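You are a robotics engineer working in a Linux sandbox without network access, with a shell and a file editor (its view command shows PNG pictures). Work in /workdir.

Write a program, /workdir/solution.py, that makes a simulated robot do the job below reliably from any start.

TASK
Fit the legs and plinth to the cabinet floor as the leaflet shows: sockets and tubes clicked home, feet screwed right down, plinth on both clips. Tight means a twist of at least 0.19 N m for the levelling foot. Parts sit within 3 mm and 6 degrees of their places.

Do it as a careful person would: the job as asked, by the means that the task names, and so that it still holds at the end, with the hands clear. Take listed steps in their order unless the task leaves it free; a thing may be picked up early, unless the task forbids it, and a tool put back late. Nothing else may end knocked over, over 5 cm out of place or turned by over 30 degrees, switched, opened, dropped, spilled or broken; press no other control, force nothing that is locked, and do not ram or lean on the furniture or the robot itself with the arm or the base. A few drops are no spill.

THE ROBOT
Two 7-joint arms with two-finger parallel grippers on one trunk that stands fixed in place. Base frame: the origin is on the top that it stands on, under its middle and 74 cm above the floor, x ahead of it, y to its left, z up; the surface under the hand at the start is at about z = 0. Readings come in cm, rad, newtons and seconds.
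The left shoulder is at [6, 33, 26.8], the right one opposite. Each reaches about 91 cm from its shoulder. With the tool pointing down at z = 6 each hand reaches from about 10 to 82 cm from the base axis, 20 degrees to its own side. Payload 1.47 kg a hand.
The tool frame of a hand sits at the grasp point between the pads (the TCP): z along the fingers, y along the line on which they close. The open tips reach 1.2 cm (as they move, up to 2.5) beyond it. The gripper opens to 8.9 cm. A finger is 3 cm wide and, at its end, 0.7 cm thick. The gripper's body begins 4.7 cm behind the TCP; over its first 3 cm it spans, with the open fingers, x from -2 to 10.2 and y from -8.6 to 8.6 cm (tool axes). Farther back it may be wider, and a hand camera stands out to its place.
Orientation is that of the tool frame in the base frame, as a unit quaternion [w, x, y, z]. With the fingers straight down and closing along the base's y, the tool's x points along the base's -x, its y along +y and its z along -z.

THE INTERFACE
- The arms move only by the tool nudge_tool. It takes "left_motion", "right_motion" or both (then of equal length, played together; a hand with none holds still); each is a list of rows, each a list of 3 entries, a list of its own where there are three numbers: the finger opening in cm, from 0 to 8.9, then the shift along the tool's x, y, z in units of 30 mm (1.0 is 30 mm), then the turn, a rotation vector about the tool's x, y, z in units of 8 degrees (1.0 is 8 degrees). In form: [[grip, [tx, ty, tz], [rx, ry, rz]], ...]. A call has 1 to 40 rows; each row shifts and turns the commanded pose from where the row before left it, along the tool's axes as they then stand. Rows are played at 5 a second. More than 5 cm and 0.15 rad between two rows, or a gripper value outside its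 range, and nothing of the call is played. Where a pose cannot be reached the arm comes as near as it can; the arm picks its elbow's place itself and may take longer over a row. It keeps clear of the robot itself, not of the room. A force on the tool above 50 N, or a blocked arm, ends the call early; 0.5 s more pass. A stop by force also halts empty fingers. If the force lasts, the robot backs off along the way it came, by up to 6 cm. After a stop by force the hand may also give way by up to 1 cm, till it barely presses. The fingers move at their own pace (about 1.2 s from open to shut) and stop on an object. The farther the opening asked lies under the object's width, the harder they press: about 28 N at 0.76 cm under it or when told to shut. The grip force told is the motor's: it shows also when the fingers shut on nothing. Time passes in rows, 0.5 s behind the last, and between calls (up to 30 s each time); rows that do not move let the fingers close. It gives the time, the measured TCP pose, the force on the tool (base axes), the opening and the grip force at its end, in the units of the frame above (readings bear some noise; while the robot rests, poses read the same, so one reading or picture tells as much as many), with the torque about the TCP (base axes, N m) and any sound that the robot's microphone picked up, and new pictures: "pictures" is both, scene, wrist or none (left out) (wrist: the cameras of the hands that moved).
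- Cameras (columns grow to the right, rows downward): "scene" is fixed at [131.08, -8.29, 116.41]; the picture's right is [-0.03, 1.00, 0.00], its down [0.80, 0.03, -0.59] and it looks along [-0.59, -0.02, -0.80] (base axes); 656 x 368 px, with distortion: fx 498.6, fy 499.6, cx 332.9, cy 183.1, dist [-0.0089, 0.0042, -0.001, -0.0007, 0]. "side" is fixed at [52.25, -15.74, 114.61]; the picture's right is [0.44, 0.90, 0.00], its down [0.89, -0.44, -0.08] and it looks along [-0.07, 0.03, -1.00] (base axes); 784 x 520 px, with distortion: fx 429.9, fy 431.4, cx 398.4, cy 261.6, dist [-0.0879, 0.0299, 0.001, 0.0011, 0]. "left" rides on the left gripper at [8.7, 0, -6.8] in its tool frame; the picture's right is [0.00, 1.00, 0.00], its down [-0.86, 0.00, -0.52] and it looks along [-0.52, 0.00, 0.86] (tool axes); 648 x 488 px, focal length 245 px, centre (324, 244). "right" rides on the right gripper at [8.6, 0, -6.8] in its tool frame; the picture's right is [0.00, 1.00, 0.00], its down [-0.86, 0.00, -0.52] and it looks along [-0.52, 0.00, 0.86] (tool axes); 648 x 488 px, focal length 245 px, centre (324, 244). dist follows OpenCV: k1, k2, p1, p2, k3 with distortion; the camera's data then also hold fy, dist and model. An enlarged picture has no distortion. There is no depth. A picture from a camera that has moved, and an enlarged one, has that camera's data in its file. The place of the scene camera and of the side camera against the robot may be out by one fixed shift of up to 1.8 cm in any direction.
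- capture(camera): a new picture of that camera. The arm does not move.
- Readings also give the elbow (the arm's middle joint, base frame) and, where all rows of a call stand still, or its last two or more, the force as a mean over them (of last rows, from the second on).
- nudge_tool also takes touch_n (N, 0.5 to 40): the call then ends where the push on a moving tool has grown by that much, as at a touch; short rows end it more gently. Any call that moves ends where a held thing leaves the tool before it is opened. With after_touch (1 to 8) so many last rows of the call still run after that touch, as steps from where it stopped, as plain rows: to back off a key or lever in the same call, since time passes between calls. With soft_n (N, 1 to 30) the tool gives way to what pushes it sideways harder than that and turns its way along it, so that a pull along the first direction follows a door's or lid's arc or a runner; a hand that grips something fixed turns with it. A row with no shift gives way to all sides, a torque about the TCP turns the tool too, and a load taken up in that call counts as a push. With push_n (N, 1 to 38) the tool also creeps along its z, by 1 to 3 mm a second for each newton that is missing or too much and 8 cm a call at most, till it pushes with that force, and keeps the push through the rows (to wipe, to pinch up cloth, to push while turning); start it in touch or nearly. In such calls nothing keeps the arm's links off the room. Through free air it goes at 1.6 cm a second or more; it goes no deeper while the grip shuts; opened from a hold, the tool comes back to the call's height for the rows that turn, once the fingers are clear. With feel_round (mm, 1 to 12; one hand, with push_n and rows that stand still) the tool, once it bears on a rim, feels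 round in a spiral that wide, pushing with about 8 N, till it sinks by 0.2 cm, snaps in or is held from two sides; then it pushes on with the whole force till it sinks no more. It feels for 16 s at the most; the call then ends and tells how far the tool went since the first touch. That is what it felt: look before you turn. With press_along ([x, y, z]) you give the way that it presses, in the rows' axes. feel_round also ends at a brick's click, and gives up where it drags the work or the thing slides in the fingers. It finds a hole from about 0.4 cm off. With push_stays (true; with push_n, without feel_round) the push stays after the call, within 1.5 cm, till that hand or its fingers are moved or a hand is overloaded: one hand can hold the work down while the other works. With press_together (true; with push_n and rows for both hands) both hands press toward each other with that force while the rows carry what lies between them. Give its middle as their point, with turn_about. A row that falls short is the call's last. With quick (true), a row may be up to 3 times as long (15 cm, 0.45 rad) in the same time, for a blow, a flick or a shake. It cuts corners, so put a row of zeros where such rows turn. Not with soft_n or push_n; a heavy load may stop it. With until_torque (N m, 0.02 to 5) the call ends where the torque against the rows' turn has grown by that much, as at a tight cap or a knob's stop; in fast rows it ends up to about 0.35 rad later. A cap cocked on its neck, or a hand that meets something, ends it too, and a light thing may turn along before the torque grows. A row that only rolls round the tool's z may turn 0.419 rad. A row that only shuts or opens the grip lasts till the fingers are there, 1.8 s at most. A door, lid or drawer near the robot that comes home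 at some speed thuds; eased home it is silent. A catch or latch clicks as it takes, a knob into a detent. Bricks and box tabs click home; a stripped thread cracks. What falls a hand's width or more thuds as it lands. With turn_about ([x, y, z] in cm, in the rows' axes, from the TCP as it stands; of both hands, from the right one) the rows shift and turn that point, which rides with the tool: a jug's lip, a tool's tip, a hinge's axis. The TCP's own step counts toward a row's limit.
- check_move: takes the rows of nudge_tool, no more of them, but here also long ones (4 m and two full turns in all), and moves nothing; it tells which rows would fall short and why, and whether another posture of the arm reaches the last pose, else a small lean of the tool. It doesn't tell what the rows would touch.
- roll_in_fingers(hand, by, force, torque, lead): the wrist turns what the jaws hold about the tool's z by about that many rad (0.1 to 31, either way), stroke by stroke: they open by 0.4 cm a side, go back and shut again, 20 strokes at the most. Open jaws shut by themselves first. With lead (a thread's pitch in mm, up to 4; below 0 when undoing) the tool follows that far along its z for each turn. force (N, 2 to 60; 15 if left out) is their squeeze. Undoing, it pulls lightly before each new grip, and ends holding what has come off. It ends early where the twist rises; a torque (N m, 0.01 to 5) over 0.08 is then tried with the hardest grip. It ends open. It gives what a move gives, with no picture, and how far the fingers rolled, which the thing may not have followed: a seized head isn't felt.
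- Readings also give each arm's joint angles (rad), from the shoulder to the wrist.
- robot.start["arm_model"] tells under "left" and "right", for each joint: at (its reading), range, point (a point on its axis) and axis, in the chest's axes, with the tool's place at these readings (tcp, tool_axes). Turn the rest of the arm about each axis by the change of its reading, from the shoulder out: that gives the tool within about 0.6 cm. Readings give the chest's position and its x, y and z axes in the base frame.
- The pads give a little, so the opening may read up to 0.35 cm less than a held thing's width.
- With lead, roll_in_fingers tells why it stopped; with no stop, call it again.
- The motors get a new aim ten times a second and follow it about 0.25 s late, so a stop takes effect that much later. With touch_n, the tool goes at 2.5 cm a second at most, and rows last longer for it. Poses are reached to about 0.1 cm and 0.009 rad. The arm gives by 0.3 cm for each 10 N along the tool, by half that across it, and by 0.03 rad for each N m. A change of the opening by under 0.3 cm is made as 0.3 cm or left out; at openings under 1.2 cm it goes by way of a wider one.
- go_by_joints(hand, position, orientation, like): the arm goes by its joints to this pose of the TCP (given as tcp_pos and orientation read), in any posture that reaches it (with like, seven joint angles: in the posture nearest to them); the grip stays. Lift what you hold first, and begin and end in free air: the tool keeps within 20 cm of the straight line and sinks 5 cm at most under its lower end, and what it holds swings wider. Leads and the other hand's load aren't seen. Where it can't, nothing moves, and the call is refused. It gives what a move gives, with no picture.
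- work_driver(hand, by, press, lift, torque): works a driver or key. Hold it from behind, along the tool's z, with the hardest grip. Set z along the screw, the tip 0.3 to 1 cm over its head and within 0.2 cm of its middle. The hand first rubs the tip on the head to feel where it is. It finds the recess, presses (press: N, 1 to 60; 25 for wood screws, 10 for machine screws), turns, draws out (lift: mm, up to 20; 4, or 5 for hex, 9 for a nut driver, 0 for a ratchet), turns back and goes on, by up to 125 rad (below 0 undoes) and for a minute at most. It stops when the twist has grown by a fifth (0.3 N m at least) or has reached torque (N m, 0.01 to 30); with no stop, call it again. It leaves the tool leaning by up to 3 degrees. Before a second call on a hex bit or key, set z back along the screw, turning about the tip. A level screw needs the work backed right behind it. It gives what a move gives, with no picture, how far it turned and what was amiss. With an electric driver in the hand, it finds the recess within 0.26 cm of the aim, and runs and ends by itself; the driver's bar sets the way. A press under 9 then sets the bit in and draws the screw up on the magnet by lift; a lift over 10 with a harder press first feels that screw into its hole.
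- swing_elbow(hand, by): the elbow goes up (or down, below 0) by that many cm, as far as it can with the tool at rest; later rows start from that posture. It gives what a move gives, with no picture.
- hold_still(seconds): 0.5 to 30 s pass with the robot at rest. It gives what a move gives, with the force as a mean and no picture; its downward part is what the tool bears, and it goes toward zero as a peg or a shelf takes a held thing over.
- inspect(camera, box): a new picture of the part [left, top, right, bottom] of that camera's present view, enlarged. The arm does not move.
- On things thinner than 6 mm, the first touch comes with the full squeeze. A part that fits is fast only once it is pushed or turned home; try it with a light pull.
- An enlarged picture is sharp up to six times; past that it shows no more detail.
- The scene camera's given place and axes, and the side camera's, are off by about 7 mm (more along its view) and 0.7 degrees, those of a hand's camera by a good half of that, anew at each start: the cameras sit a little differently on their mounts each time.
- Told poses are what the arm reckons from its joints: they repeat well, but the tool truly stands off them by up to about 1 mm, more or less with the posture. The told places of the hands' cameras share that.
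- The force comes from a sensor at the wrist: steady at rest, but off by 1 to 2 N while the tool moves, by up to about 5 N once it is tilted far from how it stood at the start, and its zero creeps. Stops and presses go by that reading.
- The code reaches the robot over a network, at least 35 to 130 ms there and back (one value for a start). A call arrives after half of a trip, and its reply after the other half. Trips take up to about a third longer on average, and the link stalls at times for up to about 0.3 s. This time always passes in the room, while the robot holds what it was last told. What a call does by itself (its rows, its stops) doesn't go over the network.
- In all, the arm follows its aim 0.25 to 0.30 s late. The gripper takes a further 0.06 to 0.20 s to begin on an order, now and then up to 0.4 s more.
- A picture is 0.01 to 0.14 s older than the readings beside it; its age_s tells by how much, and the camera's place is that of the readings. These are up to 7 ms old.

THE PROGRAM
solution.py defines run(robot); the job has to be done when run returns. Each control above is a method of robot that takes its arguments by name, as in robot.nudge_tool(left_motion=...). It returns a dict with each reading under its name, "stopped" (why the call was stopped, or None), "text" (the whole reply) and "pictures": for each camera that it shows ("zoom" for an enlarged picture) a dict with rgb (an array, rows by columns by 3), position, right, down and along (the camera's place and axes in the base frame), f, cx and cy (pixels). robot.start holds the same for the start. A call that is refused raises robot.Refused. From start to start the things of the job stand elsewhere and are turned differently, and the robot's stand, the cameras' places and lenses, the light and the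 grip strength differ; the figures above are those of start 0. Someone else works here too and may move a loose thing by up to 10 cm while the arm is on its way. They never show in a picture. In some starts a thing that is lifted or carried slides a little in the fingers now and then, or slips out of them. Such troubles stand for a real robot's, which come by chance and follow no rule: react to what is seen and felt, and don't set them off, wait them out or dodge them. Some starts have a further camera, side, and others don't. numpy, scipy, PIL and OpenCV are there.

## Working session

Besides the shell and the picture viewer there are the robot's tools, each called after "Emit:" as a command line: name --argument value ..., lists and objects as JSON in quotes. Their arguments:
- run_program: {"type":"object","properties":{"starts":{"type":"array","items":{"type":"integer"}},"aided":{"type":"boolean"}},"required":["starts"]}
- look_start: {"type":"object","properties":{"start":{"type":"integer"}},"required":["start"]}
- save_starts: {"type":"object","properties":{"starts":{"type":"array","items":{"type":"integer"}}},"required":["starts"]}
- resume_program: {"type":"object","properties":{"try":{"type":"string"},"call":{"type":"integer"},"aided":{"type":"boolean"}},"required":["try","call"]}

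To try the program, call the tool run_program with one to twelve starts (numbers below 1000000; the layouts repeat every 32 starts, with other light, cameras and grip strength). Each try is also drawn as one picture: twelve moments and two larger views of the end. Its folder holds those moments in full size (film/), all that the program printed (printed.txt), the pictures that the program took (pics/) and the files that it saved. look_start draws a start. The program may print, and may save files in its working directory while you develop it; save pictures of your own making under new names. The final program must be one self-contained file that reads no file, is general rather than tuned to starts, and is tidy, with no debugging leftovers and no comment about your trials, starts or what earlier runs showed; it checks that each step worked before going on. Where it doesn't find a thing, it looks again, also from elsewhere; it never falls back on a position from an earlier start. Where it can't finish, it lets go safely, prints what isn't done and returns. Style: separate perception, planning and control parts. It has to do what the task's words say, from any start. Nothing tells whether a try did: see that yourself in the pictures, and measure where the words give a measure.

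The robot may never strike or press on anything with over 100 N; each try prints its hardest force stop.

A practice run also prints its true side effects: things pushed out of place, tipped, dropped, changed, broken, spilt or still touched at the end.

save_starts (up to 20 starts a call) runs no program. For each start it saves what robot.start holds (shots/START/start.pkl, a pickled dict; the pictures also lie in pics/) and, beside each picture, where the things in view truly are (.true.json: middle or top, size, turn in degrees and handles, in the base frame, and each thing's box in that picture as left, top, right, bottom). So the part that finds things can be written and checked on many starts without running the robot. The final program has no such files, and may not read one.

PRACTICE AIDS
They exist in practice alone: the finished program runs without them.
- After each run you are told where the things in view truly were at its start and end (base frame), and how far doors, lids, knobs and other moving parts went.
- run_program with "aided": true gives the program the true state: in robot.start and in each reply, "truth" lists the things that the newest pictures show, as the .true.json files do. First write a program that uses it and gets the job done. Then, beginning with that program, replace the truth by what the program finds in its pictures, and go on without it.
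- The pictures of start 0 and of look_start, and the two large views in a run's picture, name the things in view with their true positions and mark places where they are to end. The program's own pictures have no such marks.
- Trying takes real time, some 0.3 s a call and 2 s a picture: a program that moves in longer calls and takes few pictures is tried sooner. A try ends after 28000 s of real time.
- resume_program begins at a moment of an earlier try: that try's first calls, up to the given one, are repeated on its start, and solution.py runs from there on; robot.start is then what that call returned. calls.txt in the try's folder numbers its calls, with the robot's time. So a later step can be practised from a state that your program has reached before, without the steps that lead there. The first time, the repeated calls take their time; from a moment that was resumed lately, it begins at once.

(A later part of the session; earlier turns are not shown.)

```bash
cd /workdir && cat src/p1_base.py src/p2a.py
```

```text
"""Fit four legs and a plinth to a cabinet floor with a two-armed robot.

The file has four parts: the shapes of the things, perception, planning and control.
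Lengths are in cm, angles in rad; a pose is a 4 x 4 matrix in the base frame.
"""
import itertools
from contextlib import suppress
from dataclasses import dataclass, field
from functools import cached_property, lru_cache

import cv2
import numpy as np
from scipy import ndimage
from scipy.optimize import least_squares
from scipy.sparse.csgraph import dijkstra
from scipy.spatial.transform import Rotation

# ======================================================================================
# Geometry and the shapes of the things
# ======================================================================================

X, Y, Z = np.eye(3)
HANDS = ("left", "right")
rad = np.radians


class Setback(Exception):
    """A step did not work out; the message says what was seen or felt."""


class Refusal(Setback):
    """A move cannot be made, though nothing was touched."""


class DeadEnd(Setback):
    """Trying again will not help."""


def unit(v):
    return v / (np.linalg.norm(v, axis=-1, keepdims=True) + 1e-12)


def pose(position=(0, 0, 0), rotation=np.eye(3)):
    position, rotation = np.asarray(position, float), np.asarray(rotation, float)
    T = np.zeros(np.broadcast_shapes(position.shape[:-1], rotation.shape[:-2]) + (4, 4))
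    T[..., :3, :3], T[..., :3, 3], T[..., 3, 3] = rotation, position, 1
    return T


def turn(axis, angle):
    """The pose (or poses, for many angles) that turns about an axis through the origin."""
    angle = np.asarray(angle, float)[..., None, None]
    K = np.cross(np.eye(3), axis)
    return pose(rotation=np.eye(3) + np.sin(angle) * K + (1 - np.cos(angle)) * (K @ K))


def inverse(T):
    Rt = np.swapaxes(T[..., :3, :3], -1, -2)
    return pose(-(Rt @ T[..., :3, 3:])[..., 0], Rt)


def apply(T, points):
    points = np.asarray(points, float)
    if points.ndim == 1:
        return T[..., :3, :3] @ points + T[..., :3, 3]
    return points @ np.swapaxes(T[..., :3, :3], -1, -2) + T[..., None, :3, 3]


def raised(T, height):
    return pose(np.multiply.outer(height, Z)) @ T


def rotation_between(A, B):
    """The rotation vector from pose A to pose B, in A's axes."""
    return Rotation.from_matrix(A[:3, :3].T @ B[:3, :3]).as_rotvec()


def distance(A, B):
    return np.linalg.norm(A[..., :3, 3] - B[..., :3, 3], axis=-1)


def lean(T):
    """The angle between a pose's z axis and the upright."""
    return np.arccos(np.clip(T[..., 2, 2], -1, 1))


def heading(T):
    return np.arctan2(T[..., 1, 0], T[..., 0, 0])


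DOWN = turn(Y, np.pi)


def grid(xs, ys, zs):
    return np.stack(np.meshgrid(xs, ys, zs), axis=-1).reshape(-1, 3).astype(float)


def spaced(low, high, spacing):
    """The middles of equal steps from low to high, each at most `spacing` long."""
    count = int(abs(high - low) / spacing) + 1
    return low + (np.arange(count) + 0.5) * (high - low) / count


@dataclass(frozen=True)
class Prism:
    """An upright box or, if round, an upright cylinder, perhaps with a bore of the given radius."""
    x: tuple
    y: tuple
    z: tuple
    round: bool = False
    bore: float = 0.0
    chamfer: float = 0.0    # by how much the bore widens at its top
    taper: float = 0.0      # by how much the outside narrows at its bottom

    @cached_property
    def centre(self):
        return np.mean([self.x, self.y, self.z], axis=1)

    @cached_property
    def half(self):
        return np.ptp([self.x, self.y, self.z], axis=1) / 2

    @cached_property
    def vertices(self):
        if self.round:
            return np.vstack([self.rim(self.half[0] / 3, self.narrowing(z))[0] + z * Z for z in self.z])
        return grid(self.x, self.y, self.z)

    def narrowing(self, z):
        return np.clip(self.z[0] + self.taper - z, 0, self.taper)

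    @lru_cache(maxsize=None)
    def rim(self, spacing, inset=0.0):
        """Points round the outline at z = 0, and the outline's direction at each."""
        half = np.maximum(self.half - inset, 0.01) * (1, 1, 0)
        if self.round:
            frames = turn(Z, spaced(0, 2 * np.pi, min(spacing / half[0], 2)))
            points, along = frames[:, :3, 0] * half[0], frames[:, :3, 1]
        else:
            sides = [(step * way + side * half * (1 - way), way) for way in (X, Y) for side in (-1, 1)
                     for step in spaced(-half @ way, half @ way, spacing)]
            points, along = np.swapaxes(sides, 0, 1)
        return points + self.centre * (1, 1, 0), along

    def surface(self, spacing, inset=0.0):
        """Points on the side walls, about `spacing` apart."""
        reach = max(self.half[2] - max(inset, 0), 0)
        heights = self.centre[2] + np.linspace(-reach, reach, int(2 * reach / spacing + 1.7))
        return np.vstack([self.rim(spacing, inset + self.narrowing(z))[0] + z * Z for z in heights])

    def edges(self, eye, spacing):
        """Points on the edges as seen from the eye, hidden ones too, and their directions."""
        (low, high), wall = self.z, self.half[0] - self.bore
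        rims = [(0, low + self.taper), (0, high)] + [(self.taper, low)] * bool(self.taper)
        if self.bore:
            rims += [(wall, low), (wall, high - self.chamfer)] + [(wall - self.chamfer, high)] * bool(self.chamfer)
        lines = [(self.rim(spacing, inset)[0] + z * Z, self.rim(spacing, inset)[1]) for inset, z in rims]
        corners = grid(self.x, self.y, [0])
        if self.round:
            sight = (eye - self.centre) * (1, 1, 0)
            aside = np.arccos(min(self.half[0] / np.linalg.norm(sight), 1))
            corners = self.centre * (1, 1, 0) + apply(turn(Z, [-aside, aside]), unit(sight) * self.half[0])
        upright = (corners[:, None] + np.outer(spaced(low + self.taper, high, spacing), Z)).reshape(-1, 3)
        return [np.vstack(column) for column in zip(*lines, (upright, 0 * upright + Z))]

    def depth(self, points, hollow=False):
        """Signed distance of points from the surface; the bore counts only if `hollow`."""
        x, y, z = np.moveaxis(np.abs(points - self.centre), -1, 0)
        if self.round:
            radius = np.sqrt(x * x + y * y)
            side = radius - self.half[0]
            if self.taper:
                side += self.narrowing(points[..., 2])
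            if hollow and self.bore:
                widening = np.clip(points[..., 2] - self.z[1] + self.chamfer, 0, self.chamfer)
                side = np.maximum(side, self.bore + widening - radius)
        else:
            side = corner_distance(x - self.half[0], y - self.half[1])
        return corner_distance(side, z - self.half[2])


def corner_distance(a, b):
    return np.where((a > 0) & (b > 0), np.sqrt(a * a + b * b), np.maximum(a, b))


def cylinder(radius, low, high, at=(0, 0), **finish):
    return Prism(*((middle - radius, middle + radius) for middle in at), (low, high), True, **finish)


def block(length, width, low, high):
    return Prism((-length / 2, length / 2), (-width / 2, width / 2), (low, high))


@dataclass(frozen=True)
class Hold:
    """A pinch across one piece of a thing, aimed at a point on that piece's axis."""
    piece: int
    height: float           # of the point
    depth: float            # from the point to the fingertips
    aside: float = 0.0      # from the point to the middle of the pads, along the tool's x
    pitches: tuple = (-180, 180)    # how far the tool may lean from the axis, in degrees


UPRIGHT = (0, 0)


@dataclass(frozen=True, eq=False)
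class Shape:
    """A kind of thing. Its z axis is upright once it is fitted, with z = 0 at its lowest point."""
    name: str
    pieces: tuple
    colours: str = ""           # the shades that it may show, by name
    holds: tuple = ()
    symmetry: int = 1           # equal turns about z; 0 for a round thing
    rests: tuple = (UPRIGHT,)   # how it can lie: leaning about x, after a turn about its z, in degrees
    tips: tuple = ()            # leans from which it tips over to a more upright rest
    band: tuple = (0.3, 11)     # the heights at which it stands out from the table

    @cached_property
    def vertices(self):
        return np.vstack([p.vertices for p in self.pieces])

    @cached_property
    def centre(self):
        return (self.vertices.min(axis=0) + self.vertices.max(axis=0)) / 2

    @cached_property
    def reach(self):
        return np.linalg.norm(self.vertices - self.centre, axis=1).max()

    @cached_property
    def skin(self):
        corners = [p.vertices for p in self.pieces if not p.round]
        return np.vstack(corners + [p.surface(max(1.2, self.reach / 7)) for p in self.pieces])

    def depth(self, points, hollow=False):
        """Signed distance of points (in the shape's own frame) from its surface."""
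        return np.min([piece.depth(points, hollow) for piece in self.pieces], axis=0)

    def lying(self, rest):
        """The pose in which it lies on the table in that way, its middle over the origin."""
        T = turn(X, rad(rest[0])) @ turn(Z, rad(rest[1])) @ pose(-self.centre)
        return raised(T, -apply(T, self.vertices)[:, 2].min())


@dataclass(eq=False)
class Thing:
    shape: Shape
    pose: np.ndarray

    @property
    def centre(self):
        return apply(self.pose, self.shape.centre)

    @property
    def corners(self):
        return apply(self.pose, self.shape.vertices)

    @property
    def top(self):
        """The middle of its highest face."""
        return self.corners[self.corners[:, 2] > self.corners[:, 2].max() - 0.3].mean(axis=0)

    def depth(self, points, hollow=False):
        return self.shape.depth(apply(inverse(self.pose), points), hollow)


PANEL_TOP = 1.8
STATIONS = np.array([(10, 6), (-10, 6), (10, -9), (-10, -9)], float)    # the first two face the plinth
PEGS = np.array([(1.4, 1.4), (-1.4, 1.4), (-1.4, -1.4), (1.4, -1.4)])
HOLES = np.c_[(STATIONS[:, None] + PEGS).reshape(-1, 2), np.full(16, PANEL_TOP)]
HOLE_RADIUS = 0.43
RACK_FLOOR = 0.4
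PIN_OUT, EYE_OUT = 4.25, 1.89     # from the leg's axis to the clip's pin, and on to the plinth's middle

SOCKET = Shape(
    "socket", (cylinder(2.04, 1.5, 4.1, bore=1.62, chamfer=0.18), block(4.95, 4.95, 0.95, 1.5),
               *(cylinder(0.4, 0, 0.95, tuple(at)) for at in PEGS)),
    "dark", (Hold(0, 3.1, 1.3), Hold(0, 3.5, 0.9), Hold(0, 3.7, 0.5), Hold(0, 3.1, 0.6, 0.8, (30, 90)), Hold(1, 1.2, 0.8)),
    symmetry=4, rests=(UPRIGHT, (100, 0), (180, 0)))
TUBE = Shape(
    "tube", (cylinder(1.555, 0, 10.4, bore=1.21, chamfer=0.155, taper=0.14),),
    "dark", tuple(Hold(0, height, depth) for depth in (1.4, 0.6, 0.3, -0.2) for height in (6, 7.3, 8.6, 4.4, 3, 1.6)),
    symmetry=0, rests=(UPRIGHT, (90, 0)))
CLIP = Shape(
    "clip", (cylinder(2.07, 0, 1.57, bore=1.66), Prism((-0.58, 0.58), (1.9, 4.82), (0, 1.5)),
             cylinder(0.4, 1.5, 3.45, (0, PIN_OUT))),
    "grey dull", (*(Hold(1, 1.0, depth, aside) for depth in (0.8, 0.4) for aside in (-0.8, 0.8)),
             Hold(0, 1.3, 0.55), Hold(0, 0.8, 0.3, pitches=(60, 120)), Hold(0, 0.8, 0.3, pitches=(-120, -60)),
             Hold(0, 0.9, 0.45, 0.8, (20, 120)), Hold(0, 0.9, 0.45, -0.8, (-120, -20))),
    rests=(UPRIGHT, (160, 0), (90, 108), (90, -108)), tips=((35, 0), (50, 0), (45, 108), (45, -108)))
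BY_THE_PIN = Hold(2, 2.6, 0.5, 0.8), Hold(2, 2.6, 0.1, 0.8)
FOOT = Shape(
    "foot", (cylinder(2.79, 4.3, 4.9), cylinder(1.68, 1.54, 3.2), cylinder(1.12, 0, 1.54),
             cylinder(2.78, 3.2, 4.3, taper=1.1)),
    "dark", (Hold(0, 4.6, 1.2), Hold(0, 4.6, 0.6), Hold(1, 2.0, 0.45, 0.9), Hold(1, 2.0, 0.45, -0.9)),
    symmetry=0, rests=(UPRIGHT, (68, 0), (180, 0)), tips=((90, 0),))
PLINTH = Shape(
    "plinth", (block(29.8, 1.6, 0, 14.2), *(cylinder(0.85, 5, 6, (x, -EYE_OUT), bore=0.47) for x in (-10, 10))),
    "white", (Hold(0, 10.1, 2.0), Hold(0, 11.8, 1.8, pitches=(-30, 30))), band=(13.2, 14.2))
SMALL = (SOCKET, TUBE, CLIP, FOOT)
RACK = Shape("rack", tuple(Prism((4.5 * side, 7.5 * side), (-2.4, 2.4), (0, 2.5)) for side in (-1, 1)))
PANEL = Shape("panel", (block(30, 27, 0, PANEL_TOP), block(33.4, 30.4, 0, 1.4)))
LEAFLET = Shape("leaflet", (Prism((-21, 21), (0, 1), (0, 30)), Prism((-20.6, 20.6), (1, 6), (12, 26))),
                "any", rests=((-30, 0),), band=(0.3, 5))
EASEL = Shape("top and back of the leaflet", (Prism((-23, 23), (12, 45), (0, 28.5)),))     # hands keep out of it
MAST = Shape("mast", (cylinder(6.5, 0, 14), Prism((-30, 4), (-4.5, 4.5), (0, 110))))
BEHIND = Shape("things behind the mast", (Prism((-50, -5), (-25, 0), (0, 20)),))
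COLUMN = Shape("column", (cylinder(6.6, 0, 18.5),))

HOLE_GROUP = Shape("holes", tuple(cylinder(HOLE_RADIUS, -0.01, 0, tuple(at)) for at in PEGS))
LEGS = Shape("legs", tuple(cylinder(*size, tuple(at)) for at in STATIONS for size in ((1.555, 6.6, 12.8), (2.79, 15.7, 16.3))))

# In the panel's frame: the table's front edge, the part of the table that is searched, and what lies beyond its end.
TABLE_EDGE = -20
BENCH = (-66, -26), (62, 62)
BEYOND = Shape("room", (Prism((-90, -62), (-70, 70), (0, 100)),))
UNSEEN = Shape("unseen things", (Prism((30, 120), (-90, 90), (0, 27)),))


@dataclass(frozen=True)
class Seat:
    """Heights of a part's lowest point as it is fitted."""
    mouth: float    # where it begins to enter
    rest: float     # how far it sinks without force
    home: float
    lead: float = 3.0   # how far above the mouth it is lined up

    @property
    def stroke(self):
        return self.mouth + self.lead - self.rest


SEATS = {SOCKET: Seat(1.8, 1.0, 0.9), TUBE: Seat(5.0, 2.5, 2.4), CLIP: Seat(12.8, 5.3, 5.0),
         FOOT: Seat(12.8, 12.3, 11.4), PLINTH: Seat(3.8, 1.8, 1.8, lead=0.6)}      # in the leaflet's order
THREAD_PITCH = 0.3
TIGHT = 0.28        # N m

FULL_OPEN = 8.9


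def tip_reach(gap):
    """How far the fingertips reach beyond the TCP: the fingers swing on parallel links."""
    return np.sqrt(5.5 ** 2 - (3.55 - (FULL_OPEN - gap) / 2) ** 2) - 3.0


@lru_cache(maxsize=None)
def finger_pieces(gap):
    tip, pieces = tip_reach(gap), []
    for side in (-1, 1):
        face, pad, back = side * (gap / 2 + np.array([0, 0.7, 1.35]))
        pieces += [Prism((-1.5, 1.5), (face, pad), (tip - 4.1, tip)),
                   Prism((-0.8, 0.8), (pad, back), (tip - 4.3, tip - 0.85))]
    return pieces


def knuckle_balls(gap):
    tip = tip_reach(gap)
    links = [(-0.7, 1.2, -4.7, 1.0), (0.7, 1.2, -4.7, 1.0), (0, 2.4, -6.1, 1.35), (0, 3.3, -7.8, 1.3)]
    return np.array([(x, side * (gap / 2 + y), tip + z, r) for side in (-1, 1) for x, y, z, r in links])


PALM = Prism((-2.5, 2.5), (-5.2, 5.2), (-9, -5.0))

# Balls (x, y, z, radius) that wrap the robot with some room to spare.
PALM_BALLS = np.array(
    [(x, y, -5.9, 1.3) for x in (-1.2, 1.2) for y in (-4.2, -2.1, 0, 2.1, 4.2)]
    + [(0, y, -8.2, 3.0) for y in (-2.8, 0, 2.8)]
    + [(0, -1.8, -12, 3.7), (0, 1.8, -12, 3.7), (0, 0, -16.5, 5.0), (-4, 0, -10, 2.8),
       (4.6, 0, -11.6, 1.8), (6.8, 0, -10, 1.8), (9.3, 0, -8, 2.9)])
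UPPER_ARM_BALLS = np.array([(0, 0, 0, 6.5), (0, 7, 0, 5.4), (0, 7, 5, 5.4), (0, 7, 10, 5.4),
                            (0, 0, 8, 5.8), (0, 0, 11, 5.8), (0, 0, 15, 5.9), (0, 0, 20, 5.9)])
FOREARM_BALLS = np.array([(0, -6.5, 0, 5.8), (0, 2.5, 0, 5.8), (-7, -6.5, 4, 5.8),
                          (-7.75, 0, 6, 6), (-7.75, 0, 14, 5.6), (-7.75, 0, 22, 5.8), (-7.75, -5, 27, 4.5)])
WRIST_BALLS = np.array([(0, -5, 0, 5.8), (0, 3.5, 0, 5.8), (-7.6, 0, -3, 6), (-7.6, 0, 3, 5.3)])


def as_balls(points):
    return np.c_[points, np.zeros(len(points))]


@lru_cache(maxsize=None)
def hand_balls(gap):
    points = np.vstack([(*p.vertices, *p.surface(1.3)) for p in finger_pieces(gap)])
    return np.vstack([as_balls(points), knuckle_balls(gap), PALM_BALLS])


def carry(T, balls):
    """Balls given in the frame T (or a stack of frames), in the base frame."""
    centres = apply(T, balls[:, :3])
    return np.concatenate([centres, np.broadcast_to(balls[:, 3:], centres.shape[:-1] + (1,))], axis=-1)



# ======================================================================================
# Perception
# ======================================================================================

@dataclass
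class Camera:
    """What has been learnt about a hand's camera."""
    told: np.ndarray                                                # its told pose in the tool frame
    error: np.ndarray = field(default_factory=pose)                 # from the told pose to the true one
    white: np.ndarray = field(default_factory=lambda: np.full(3, 210.0))


class View:
    """A picture from a hand's camera, with the place it was taken from."""

    def __init__(self, picture, camera, gap, arms):
        self.rgb, self.focal = picture["rgb"], picture["f"]
        self.middle = np.array([picture["cx"], picture["cy"]]) - 0.5
        self.told = pose(picture["position"], np.array([picture[k] for k in ("right", "down", "along")]).T)
        self.camera, self.gap, self.arms = camera, gap, arms
        self.size = np.array(self.rgb.shape[1::-1])
        self.is_wide = self.size[0] > 2 * self.focal

    @property
    def pose(self):
        return self.told @ self.camera.error

    def project(self, points):
        """Pixels and depths of points."""
        local = apply(inverse(self.pose), points)
        depth = np.maximum(local[..., 2], 0.5)
        return local[..., :2] / depth[..., None] * self.focal + self.middle, depth

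    def on_level(self, pixels, height):
        """The points at the given height that these pixels show."""
        T = self.pose
        rays = np.c_[(pixels - self.middle) / self.focal, np.ones(len(pixels))] @ T[:3, :3].T
        return T[:3, 3] + rays * (height - T[2, 3]) / np.minimum(rays[:, 2:], -1e-3)

    def colour_at(self, points):
        colours = sample(self.rgb.astype(np.float32), self.project(points)[0][None], np.nan)[0]
        return np.nanmedian(colours, axis=0) if np.isfinite(colours).any() else np.full(3, np.nan)

    @cached_property
    def features(self):
        """Brightness, greenness and blueness, the last two freed of shade and colour cast."""
        rgb = cv2.GaussianBlur(np.divide(self.rgb, self.camera.white, dtype=np.float32), (0, 0), 0.7)
        red, green, blue = np.moveaxis(np.log(cv2.GaussianBlur(rgb, (0, 0), 0.6) + 0.04), -1, 0)
        return np.dstack([rgb.mean(axis=2), green - (red + blue) / 2, blue - red])

    @cached_property
    def likeness(self):
        """For each colour of thing, how much each pixel looks like it, in percent."""
        light, green, blue = np.moveaxis(self.features, -1, 0)
        thing = ramp(green, 0.14, 0.07)
        shades = {"any": 1, "dark": ramp(light, 0.48, 0.38), "white": ramp(light, 0.72, 0.9),
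                  "grey": ramp(light, 0.25, 0.38) * ramp(blue, -0.12, -0.04)}
        shades["dull"] = shades["grey"] * ramp(light / cv2.dilate(light, np.ones((45, 45))), 0.88, 0.8)
        return {colour: (100 * thing * shade).astype(np.uint8) for colour, shade in shades.items()}

    @cached_property
    def open_sight(self):
        """1 at the pixels that the robot itself does not cover."""
        sight = np.ones(self.rgb.shape[:2], np.float32)
        tool = self.told @ inverse(self.camera.told)
        for piece in (*finger_pieces(self.gap), PALM):
            corners = piece.vertices + 0.15 * np.sign(piece.vertices - piece.centre)
            blank_hull(sight, self.project(apply(tool, corners))[0])
        balls = np.vstack([carry(tool, knuckle_balls(self.gap)), self.arms])
        pixels, depths = self.project(balls[:, :3])
        for pixel, depth, radius in zip(pixels, depths, np.maximum(balls[:, 3], 1)):
            if depth > radius:
                cv2.circle(sight, tuple(pixel.astype(int).tolist()), int(1.15 * self.focal * radius / depth), 0, -1)
        return sight

    def shows(self, points):
        return sample(self.open_sight, self.project(points)[0][None])[0] > 0.99

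    @cached_property
    def dots(self):
        """The pixels at the middles of hole-sized dark dots on a bright ground."""
        grey = cv2.GaussianBlur(self.rgb.mean(axis=2), (0, 0), 0.7)
        width = int(4 * HOLE_RADIUS * self.focal / self.pose[2, 3]) | 1
        ground = cv2.morphologyEx(grey, cv2.MORPH_CLOSE, np.ones((width, width)))
        ink = 1 - grey / (ground + 1)
        labels, found = ndimage.label((ink > 0.22) & (ground > 0.6 * np.percentile(grey, 99)))[0], []
        for number, box in enumerate(ndimage.find_objects(labels), 1):
            rows, columns = np.nonzero(labels[box] == number)
            if len(rows) > 4:
                spots = self.on_level(np.c_[columns + box[1].start, rows + box[0].start], PANEL_TOP)
                radii = 2 * np.sqrt(np.abs(np.linalg.eigvalsh(np.cov(spots[:, :2].T))))
                if np.all(np.abs(radii / HOLE_RADIUS - 1.05) < 0.45) and radii[1] < 1.45 * radii[0]:
                    weights = np.minimum(ink[box][rows, columns], 0.4) - 0.22
                    found.append(self.project(np.average(spots, axis=0, weights=weights))[0])
        return np.reshape(found, (-1, 2))


def sample(image, pixels, outside=0.0):
    """Interpolated values of an image at a two-dimensional array of pixels."""
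    return cv2.remap(image, pixels.astype(np.float32), None, cv2.INTER_LINEAR, borderValue=(outside,) * 4)


def ramp(values, zero, one):
    return np.clip((values - zero) / (one - zero), 0, 1)


def blank_hull(image, pixels):
    cv2.fillConvexPoly(image, cv2.convexHull(np.clip(np.round(pixels), -2e4, 2e4).astype(np.int32)), 0)


def match_holes(view, about=0.0):
    """The panel's pose from its pattern of holes, with the holes seen and their pixels; or None.

    The pattern is the same after half a turn: the heading nearer to `about` is taken.
    """
    spots, holes = view.on_level(view.dots, PANEL_TOP)[:, :2] @ (1, 1j), HOLES[:, :2] @ (1, 1j)
    first, second = (n.ravel() for n in np.indices((len(spots),) * 2))
    guesses = []
    for a, b in ((0, 14), (5, 11), (2, 12), (7, 9), (0, 5), (11, 14)):
        spins = (spots[second] - spots[first]) / (holes[b] - holes[a])
        fit = (np.abs(np.abs(spins) - 1) < 0.08) & (np.cos(np.angle(spins) - about) >= 0)
        guesses += zip(spins[fit], spots[first[fit]] - spins[fit] * holes[a])
    if not guesses:
        return None
    misses = [np.abs((spin * holes + shift)[:, None] - spots) for spin, shift in guesses]
    best = np.argmin(np.minimum(np.min(misses, axis=2), 0.6).sum(axis=1))
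    (spin, shift), seen = guesses[best], misses[best].min(axis=1) < 0.6
    panel = pose([shift.real, shift.imag, 0]) @ turn(Z, np.angle(spin))
    return (panel, HOLES[seen], view.dots[misses[best].argmin(axis=1)[seen]]) if seen.sum() >= 10 else None


def calibrate(camera, views, about):
    """Find the camera's true mount and its colours from views of the panel; gives the panel's pose."""
    matches = [(view, *match) for view in views if (match := match_holes(view, about))]
    if len(matches) < 4:
        raise Setback("the holes of the cabinet floor were seen from too few sides")

    def unpack(p):
        camera.error = pose(p[:3], Rotation.from_rotvec(p[3:6]).as_matrix())
        return matches[0][1] @ pose([p[6], p[7], 0]) @ turn(Z, p[8])

    def misfit(p):
        panel = unpack(p)
        misses = [(view.on_level(pixels, PANEL_TOP) - apply(panel, holes))[:, :2].ravel() * min(view.focal / 600, 1)
                  for view, _, holes, pixels in matches]
        return np.concatenate(misses + [0.08 * p[:3], 6 * p[3:6]])

    result = least_squares(misfit, np.zeros(9), loss="soft_l1", f_scale=0.05)
    print("cal", len(matches), np.round(result.x[:3], 3), np.degrees(result.x[3:6]).round(2), np.sqrt(np.mean(result.fun ** 2)).round(4))  #DBG
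    panel = unpack(result.x)
    if np.median(np.abs(result.fun)) > 0.08:
        raise Setback("the views of the cabinet floor disagree")
    middle = apply(panel, grid(np.linspace(-6, 6, 7), np.linspace(-8, 4, 7), [PANEL_TOP]))
    whites = sorted((view.colour_at(middle) for view, *_ in matches), key=np.max)
    tone = np.mean(whites[:len(whites) // 3], axis=0)       # the brightest ones may be washed out
    camera.white = tone / tone.mean() * np.median(whites)
    return panel


def face_plinth_side(panel, views):
    """Turn the panel's pose so that y points to the plinth's side, where the margin is wider."""
    margin = grid(np.linspace(-12, 12, 25), [12.0, 12.6], [PANEL_TOP])
    flipped = panel @ pose([*2 * STATIONS.mean(axis=0), 0]) @ turn(Z, np.pi)

    def whiteness(T):
        return np.nanmedian([view.colour_at(apply(T, margin)).min() for view in views])

    return max(panel, flipped, key=whiteness)
```

```bash
cd /workdir && cat src/p2b.py src/p2c.py
```

```text
def hidden_by(thing, points, eye, margin):
    """Which points the thing, grown by the margin, hides from the eye."""
    rays, reach = unit(eye - points), thing.shape.reach + max(margin, 0)
    along = np.einsum("ij,ij->i", thing.centre - points, rays)
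    aside = np.linalg.norm(points + along[:, None] * rays - thing.centre, axis=1)
    first, last = np.maximum(along - reach, 0.12), np.minimum(along + reach, np.linalg.norm(eye - points, axis=1))
    near = np.flatnonzero((aside < reach) & (first < last))
    steps = np.linspace(first[near], last[near], int(14 + 2 * reach)).T
    hidden = np.zeros(len(points), bool)
    if len(near):
        hidden[near] = thing.depth(points[near, None] + steps[..., None] * rays[near, None], True).min(axis=1) < margin
    return hidden


def visible_edges(thing, view, others):
    """Points on the thing's edges that the view shows, and the edges' directions."""
    eye, spacing = view.pose[:3, 3], 0.2 + thing.shape.reach / 40
    edges = [piece.edges(apply(inverse(thing.pose), eye), min(spacing, 0.3 * piece.half.max()))
             for piece in thing.shape.pieces]
    points, along = (np.vstack(column) for column in zip(*edges))
    points, along = apply(thing.pose, points), along @ thing.pose[:3, :3].T
    seen = np.flatnonzero(view.shows(points))
    for cover, margin in [(thing, -0.02)] + [(other, 0.1) for other in others]:
        seen = seen[~hidden_by(cover, points[seen], eye, margin)]
    return points[seen], along[seen]


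STEPS = 16      # samples to each side of an edge


def edge_profiles(thing, view, others, freedoms, reach):
    """For each visible edge point: the contrast across the edge within `reach`, in STEPS steps to
    each side, and by how many steps each freedom shifts the edge."""
    points, along = visible_edges(thing, view, others)
    if not len(points):
        return np.zeros((0, 2 * STEPS + 1)), np.zeros((0, len(freedoms)))
    pixels, depths = view.project(points)
    tangents = unit(view.project(points + 0.01 * along)[0] - pixels)
    normals = tangents[:, ::-1] * (1, -1)
    step = np.maximum(reach * view.focal / depths / STEPS, 0.25)[:, None]
    line = pixels[:, None] + (np.arange(-STEPS, STEPS + 1) * step)[..., None] * normals[:, None]
    across, beside = (np.maximum(step, 1) * normals)[:, None], (1.5 * np.maximum(step, 1) * tangents)[:, None]
    outer, inner = (sum(sample(view.features, line + side * across + k * beside) for k in (-1, 0, 1)) / 3
                    for side in (1, -1))
    change = (outer - inner) * (1, 1.5, 0.7)
    change[..., 0] /= 0.25 + (outer[..., 0] + inner[..., 0]) / 2
    contrast = np.linalg.norm(change, axis=2)
    contrast *= (sample(view.open_sight, line + 3 * across) * sample(view.open_sight, line - 3 * across)) > 0.99
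    moved = points + 0.01 * (freedoms[:, None, :3] + np.cross(freedoms[:, None, 3:], points - thing.centre))
    return contrast, (100 * (view.project(moved)[0] - pixels) * normals / step).sum(axis=2).T


def best_step(merit, shifts, spread, rng):
    """Search at random, ever more narrowly, for the move that puts most edges on contrast."""
    best, rows = np.zeros(shifts.shape[1]), np.arange(len(merit))
    padded = np.pad(merit, ((0, 0), (1, 1)), constant_values=np.median(merit))
    for narrowing in (1, 0.45, 0.2, 0.08):
        tries = np.vstack([best, best + narrowing * spread * rng.uniform(-1, 1, (60 * len(best), len(best)))])
        columns = np.clip(np.round(tries @ shifts.T).astype(int) + STEPS + 1, 0, 2 * STEPS + 2)
        best = tries[np.argmax(padded[rows, columns].sum(axis=1))]
    return best


def ridges(contrast):
    """Where each profile of contrast has a peak, and the peak's place to a fraction of a step."""
    left, middle, right = contrast[:, :-2], contrast[:, 1:-1], contrast[:, 2:]
    peak = (middle > left) & (middle >= right) & (left > 0) & (right > 0) & (middle > 0.06)
    peak &= middle > 0.6 * ndimage.maximum_filter1d(contrast, STEPS // 2 + 1)[:, 1:-1]
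    places = np.arange(1 - STEPS, STEPS) + (right - left) / np.maximum(4 * middle - 2 * left - 2 * right, 1e-6)
    return np.where(peak, places, 1e3)


def fit_edges(thing, views, others, freedoms, reach):
    """Move the thing by up to about `reach` so that its edges lie on those in the views.

    A freedom is a shift and a turn about the thing's middle (six numbers). Gives the moved thing
    and the share of its edges that were found.
    """
    rng, found = np.random.default_rng(0), 0.0
    for span in [reach * share for share in (1, 0.7, 0.4) if reach * share > 0.25] + [0.25, 0.2]:
        profiles = [edge_profiles(thing, view, others, freedoms, span) for view in views]
        if sum(len(contrast) for contrast, _ in profiles) < 30:
            return thing, 0.0
        contrast, shifts = (np.vstack(column) for column in zip(*profiles))
        few = slice(None, None, len(contrast) // 400 + 1)
        move = best_step(contrast[few] / (contrast[few] + 0.2), shifts[few], 0.8 * span, rng)
        places, damping = ridges(contrast), np.eye(len(move)) * (STEPS / span) ** 2
        move = np.linalg.solve(shifts.T @ shifts + 0.3 * damping, shifts.T @ shifts @ move)     # drop what no edge shows
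        for _ in range(4):
            apart = places - (shifts @ move)[:, None]
            miss = apart[np.arange(len(apart)), np.abs(apart).argmin(axis=1)]
            weighted = shifts.T * np.exp(-(miss / 3) ** 2)
            move += np.linalg.solve(weighted @ shifts + damping, weighted @ miss)
        twist = move @ freedoms
        spin = Rotation.from_rotvec(twist[3:]).as_matrix()
        thing = Thing(thing.shape, pose(thing.centre + twist[:3], spin) @ pose(-thing.centre) @ thing.pose)
        found = np.mean(np.abs(miss) < 4)
    return thing, found


def freedoms_of(shape, shifts, turns=()):
    """Shifts along and turns about these axes, the turns scaled to move the shape's ends by about 1 cm."""
    return np.array([np.r_[axis, 0, 0, 0] for axis in shifts] + [np.r_[0, 0, 0, axis / shape.reach] for axis in turns])


def fit_resting(thing, views, others, reach):
    """Fit a thing that can only slide and turn on its support."""
    spins_unseen = thing.shape.symmetry == 0 and abs(thing.pose[2, 2]) > 0.99
    return fit_edges(thing, views, others, freedoms_of(thing.shape, (X, Y), () if spins_unseen else (Z,)), reach)


def fit_leaning(thing, views, others):
    """Fit a thing that may be propped up on something, at any slant."""
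    tilts = pose(thing.centre) @ np.vstack([turn(X, rad([0, -20, 20])), turn(Y, rad([-20, 20]))]) @ pose(-thing.centre)
    freedoms = freedoms_of(thing.shape, (X, Y, Z), (X, Y, Z))
    fits = [fit_edges(Thing(thing.shape, guess), views, others, freedoms, 1.0) for guess in tilts @ thing.pose]
    return fit_edges(max(fits, key=lambda fit: fit[1])[0], views, others, freedoms, 0.5)


def edge_count(thing, views, others):
    return sum(len(visible_edges(thing, view, others)[0]) for view in views)


def fit_held(thing, tool, views, others, knocked=False):
    """Fit a thing that may have slid or turned between the fingers.

    Unless the thing has been knocked, a move has to show clearly to be believed.
    """
    def moved(seen):
        return np.linalg.norm(seen.corners - thing.corners, axis=1).max()

    def merit(fit):
        in_sight = min(edge_count(fit[0], views, others) / max(expected, 70), 1)
        return (fit[1] - 0.3) * in_sight - (0.04 if knocked or len(views) > 1 else 0.13) * np.sqrt(min(moved(fit[0]), 3))

    def best(guesses, reach, turns=()):
        freedoms = freedoms_of(shape, axes * [[1], [0.3], [1]], turns)
        return max((fit_edges(Thing(shape, guess), views, others, freedoms, reach) for guess in guesses), key=merit)

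    shape, axes, pinch, start = thing.shape, tool[:3, :3].T, tool @ pose(1.2 * Z), thing.pose
    expected, pivots = edge_count(thing, views, others), [axes[1]] + [thing.pose[:3, 2]] * (shape is SOCKET)
    if expected < 38:
        return thing, 0.0
    steady = fit_edges(thing, views, others, freedoms_of(shape, 0.3 * axes), 0.2)
    if shape is PLINTH:
        start = best(raised(start, np.arange(0, -5, -1.5)), 1.2, pivots)[0].pose
        start = best(start @ pose(np.outer(np.arange(-10, 11, 2), X)), 1.2, pivots)[0].pose
    slid = best(pinch @ pose(np.outer([0, 1, -1], X + Z)) @ inverse(pinch) @ start, 1.2)[0]
    turned = best(pinch @ turn(Y, rad([0, 7, -7, 15, -15, 25, -25])) @ inverse(pinch) @ start, 1.2, pivots)[0]
    free = best([thing.pose, slid.pose, turned.pose], 0.4, pivots)
    print("   found steady %.2f free %.2f moved %.2f" % (steady[1], free[1], moved(free[0])), ((free[0].centre - thing.centre) @ axes.T).round(2))  #DBG
    has_moved = moved(free[0]) > 0.22 + shape.reach / 90 and merit(free) > merit(steady) + 0.06
    if shape is PLINTH:     # seen whole and from two sides, it shows small moves too
        return best([free[0].pose if has_moved else thing.pose], 0.4, pivots)
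    return free if has_moved else (thing, steady[1])


def fit_seated(thing, views, others):
    """Fit a part in its seat. A clip may have turned on its tube: the turn that explains most edges is taken."""
    turns = rad([0, 12, -12, 25, -25, 40, -40, 60, -60] if thing.shape is CLIP else [0])
    return max((fit_resting(Thing(thing.shape, guess), views, others, 0.6) for guess in thing.pose @ turn(Z, turns)),
               key=lambda fit: (fit[1] - 0.3) * edge_count(fit[0], views, others))


def tell_ends(tube, views, others):
    """A tube clicks in only with its tapered end. Gives its pose as it is and end for end, and how well each fits."""
    ways = [tube.pose, tube.pose @ pose(2 * TUBE.centre) @ turn(X, np.pi)]
    return ways, np.array([[fit_resting(Thing(TUBE, way), [view], others, 0.4)[1] for way in ways] for view in views])


CELL, LAYER = 0.33, 0.5     # the grain of the survey's maps, across and upward


@lru_cache(maxsize=None)
def marks(shape, rest):
    """Points just inside and just outside a shape that lies at the origin."""
    thing, rng, off = Thing(shape, shape.lying(rest)), np.random.default_rng(0), 0.5 + shape.reach / 25
    corners = apply(thing.pose, shape.vertices)
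    low, high = corners.min(axis=0) - 2 * off, corners.max(axis=0) + 2 * off
    points = rng.uniform((*low[:2], shape.band[0]), (*high[:2], min(shape.band[1], high[2] - 2 * off)), (60000, 3))
    depth = thing.depth(points, hollow=shape is CLIP)
    outside = points[(depth > off) & (depth < 2 * off)][:600]
    beside = ~hidden_by(thing, outside, 1e3 * Z, 0.3) & ~hidden_by(thing, outside, -1e3 * Z, 0.3)
    return points[(depth < -0.15) & (depth > -off)][:90], outside[beside][:90]


def has_gone(thing, view, others):
    """Whether the view shows bare table where the thing should be."""
    points = apply(thing.pose @ inverse(thing.shape.lying(UPRIGHT)), marks(thing.shape, UPRIGHT)[0])
    points = points[view.shows(points)]
    for other in others:
        points = points[~hidden_by(other, points, view.pose[:3, 3], 0.2)]
    return len(points) > 40 and sample(view.likeness["any"], view.project(points)[0][None]).mean() < 55


def overlap(a, b):
    """How deep two things reach into each other; below 0 if they are apart."""
    if np.linalg.norm(a.centre - b.centre) > a.shape.reach + b.shape.reach + 2:
        return -2.0
    return -min(p.depth(apply(q.pose, np.vstack([q.shape.skin, *(piece.centre for piece in q.shape.pieces)]))).min()
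                for p, q in ((a, b), (b, a)))


class Survey:
    """What several views together show of a rectangle of the table, given in some frame."""

    def __init__(self, views, frame, low, high):
        self.views, self.frame = views, frame @ pose([*low, 0])
        self.size = tuple((np.subtract(high, low) / CELL).astype(int).tolist())
        self.covers, self.layers = [], {}

    def allow_for(self, things):
        """Note things that hide what is behind them."""
        self.covers, self.layers = list(things), {}

    def layer(self, colour, number):
        """A map of how well the views agree that there is something of this colour at one height."""
        if (colour, number) not in self.layers:
            height, votes, weights = number * LAYER, 0.25, 0.5
            columns, rows = np.meshgrid(*(CELL * np.arange(n, dtype=np.float32) for n in self.size), sparse=True)
            for view in self.views:
                T, eye = inverse(view.pose) @ self.frame, apply(inverse(self.frame), view.pose[:3, 3]).tolist()
                lens = np.c_[view.focal * np.eye(3, 2), [*view.middle, 1]]
                warp = lens @ np.c_[CELL * T[:3, :2], apply(T, height * Z)]
                like, weight = (cv2.warpPerspective(image, warp, self.size, flags=cv2.WARP_INVERSE_MAP | cv2.INTER_LINEAR)
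                                for image in (view.likeness[colour], view.open_sight))
                for thing in self.covers:
                    corners = apply(inverse(self.frame) @ thing.pose, thing.shape.vertices)
                    if corners[:, 2].max() > height:
                        stretch = (eye[2] - height) / np.clip(eye[2] - corners[:, 2:], 2, eye[2] - height)
                        blank_hull(weight, (eye + (corners - eye) * stretch)[:, :2] / CELL)
                far = ((columns - eye[0]) ** 2 + (rows - eye[1]) ** 2 + eye[2] ** 2) / 45 ** 2
                weight /= np.maximum(far * far, 1)
                votes, weights = votes + weight * like / 100, weights + weight
            self.layers[colour, number] = (votes / weights) ** 3
        return self.layers[colour, number]

    def mean_at(self, colour, points, beyond):
        """A map of the mean agreement at these offsets from each cell; off the map it is `beyond`."""
        total = np.zeros(self.size[::-1], np.float32)
        for x, y, number in np.round(points / (CELL, CELL, LAYER)).astype(int):
            to, source = ((slice(max(b, 0), min(b, 0) or None), slice(max(a, 0), min(a, 0) or None))
                          for a, b in ((-x, -y), (x, y)))
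            total[to] += self.layer(colour, number)[source] - beyond
        return total / len(points) + beyond

    def candidates(self, shape, colour, rest, floor):
        """The places where the shape may lie with this lean, the likeliest first."""
        inside, outside = marks(shape, rest)
        full_turn = 2 * np.pi / (1 if rest[0] % 180 else shape.symmetry or np.inf)
        spins = raised(turn(Z, spaced(0, full_turn, 0.8 / shape.reach + 0.02)), floor)
        best, best_spin = np.zeros(self.size[::-1], np.float32), np.zeros(self.size[::-1], int)
        for number, spin in enumerate(spins):
            score = self.mean_at(colour, apply(spin, inside), 0) - self.mean_at(colour, apply(spin, outside), 1)
            best_spin[score > best] = number
            best = np.maximum(best, score)
        peaks = np.argwhere((best == ndimage.maximum_filter(best, 9)) & (best > 0.2))
        for y, x in sorted(peaks, key=lambda cell: -best[tuple(cell)]):
            yield Thing(shape, self.frame @ pose([x * CELL, y * CELL, 0]) @ spins[best_spin[y, x]] @ shape.lying(rest))

    def refine(self, thing, others, leaning=False):
        """Fit the thing to the nearest views; gives it and the share of its edges found."""
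        middle = thing.centre[None]
        views = sorted((view for view in self.views if view.shows(middle)[0]),
                       key=lambda view: np.linalg.norm(view.pose[:3, 3] - middle)
                       + 50 * any(hidden_by(cover, middle, view.pose[:3, 3], 0)[0] for cover in self.covers))[:6]
        flat = fit_resting(thing, views, others, 0.3 + thing.shape.reach / 14)
        propped = fit_leaning(flat[0], views, others) if leaning else flat
        return propped if propped[1] > flat[1] + 0.1 else flat

    def find(self, wanted, known, fallen=False):
        """As many of the wanted shapes (a list with repeats) as the views show among the known things.

        Things that have `fallen` may also lie on the panel, or lean on something.
        """
        def is_free(thing, things):
            return thing.corners[:, 2].min() > -0.4 and all(overlap(thing, other) < 0.5 for other in things)

        guesses, tall = [], [thing for thing in known if not (fallen and thing.shape is PANEL)]
        for shape in dict.fromkeys(wanted):
            floors = {RACK_FLOOR if shape is PLINTH else 0.0, *[0.0, PANEL_TOP] * fallen}
            for way in itertools.product(shape.colours.split()[:1 + fallen], shape.rests, floors):
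                free = (thing for thing in self.candidates(shape, *way) if is_free(thing, tall))
                guesses += itertools.islice(free, 6 + len(wanted))
        guesses += [Thing(PLINTH, thing.pose @ turn(Z, np.pi)) for thing in guesses if thing.shape is PLINTH]
        guesses, missing, found = [self.refine(thing, tall) for thing in guesses], list(wanted), []
        open_guesses = (thing for thing, share in sorted(guesses, key=lambda guess: -guess[1])
                        if share > 0.28 and thing.shape in missing and is_free(thing, tall + found))
        for thing in itertools.islice(open_guesses, 8 + 2 * len(wanted)):
            thing, share = self.refine(thing, known + found, fallen)
            print("   found", thing.shape.name, thing.centre.round(1), round(np.degrees(lean(thing.pose))), round(share, 2)) if 0.42 < share < 0.7 else 0  #DBG
            if share > 0.5 and is_free(thing, known + found):
                found.append(thing)
                missing.remove(thing.shape)
        return found


def find_perched(shape, views, panel, known):
    """A part that has come to rest on the work, at any slant and height; or None."""
    def evidence_in(view, colour):
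        evidence = view.open_sight * (np.float32(0.03) * view.likeness[colour] - 2)
        for thing in others:
            for piece in thing.shape.pieces * (thing.shape in SMALL):
                blank_hull(evidence, view.project(apply(thing.pose, piece.vertices))[0])
        return evidence

    def support(points):
        return sum(sample(evidence, view.project(points)[0]) for evidence, view in zip(maps, views))

    def backing(thing):
        return support(apply(thing.pose, body)[None]).mean() / len(views) * (thing.centre[2] > PANEL_TOP + 0.7)

    others, rng = [thing for thing in known if thing.shape is not PANEL], np.random.default_rng(0)
    maps = [evidence_in(view, shape.colours.split()[-1]) for view in views]
    spots = apply(panel, rng.uniform((-18, -17, PANEL_TOP + 1), (18, 16, 18), (400, 400, 3)))
    spots = spots.reshape(-1, 3)[np.argsort(-support(spots).ravel())[:200]]
    poses = pose(spots, Rotation.random(24, rng).as_matrix()[:, None])      # each row is improved by itself
    body = apply(inverse(shape.lying(UPRIGHT)), marks(shape, UPRIGHT)[0])
    for spread in (1, 0.7, 0.5, 0.3, 0.15, 0):
        merits = support(apply(poses.reshape(-1, 4, 4), body - shape.centre)).sum(axis=1).reshape(poses.shape[:2])
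        shifts, turns = rng.normal(0, spread, (2, 120, 3))
        trials = pose(0.5 * shifts, Rotation.from_rotvec(turns / shape.reach).as_matrix())
        poses = poses[np.arange(len(poses)), merits.argmax(axis=1), None] @ trials
    guesses = [Thing(shape, T @ pose(-shape.centre)) for T in poses[np.argsort(-merits.max(axis=1))[:16], 0]]
    fits = [fit_edges(guess, views, others, freedoms_of(shape, (X, Y, Z), (X, Y, Z)), 1.0) for guess in guesses]
    thing, share = fit_leaning(max(fits, key=lambda fit: fit[1] + backing(fit[0]))[0], views, others)
    print("   found perched", thing.centre.round(1), round(np.degrees(lean(thing.pose))), "%.2f %.2f" % (share, backing(thing)))  #DBG
    return thing if share > 0.5 and backing(thing) > 0.25 else None
```

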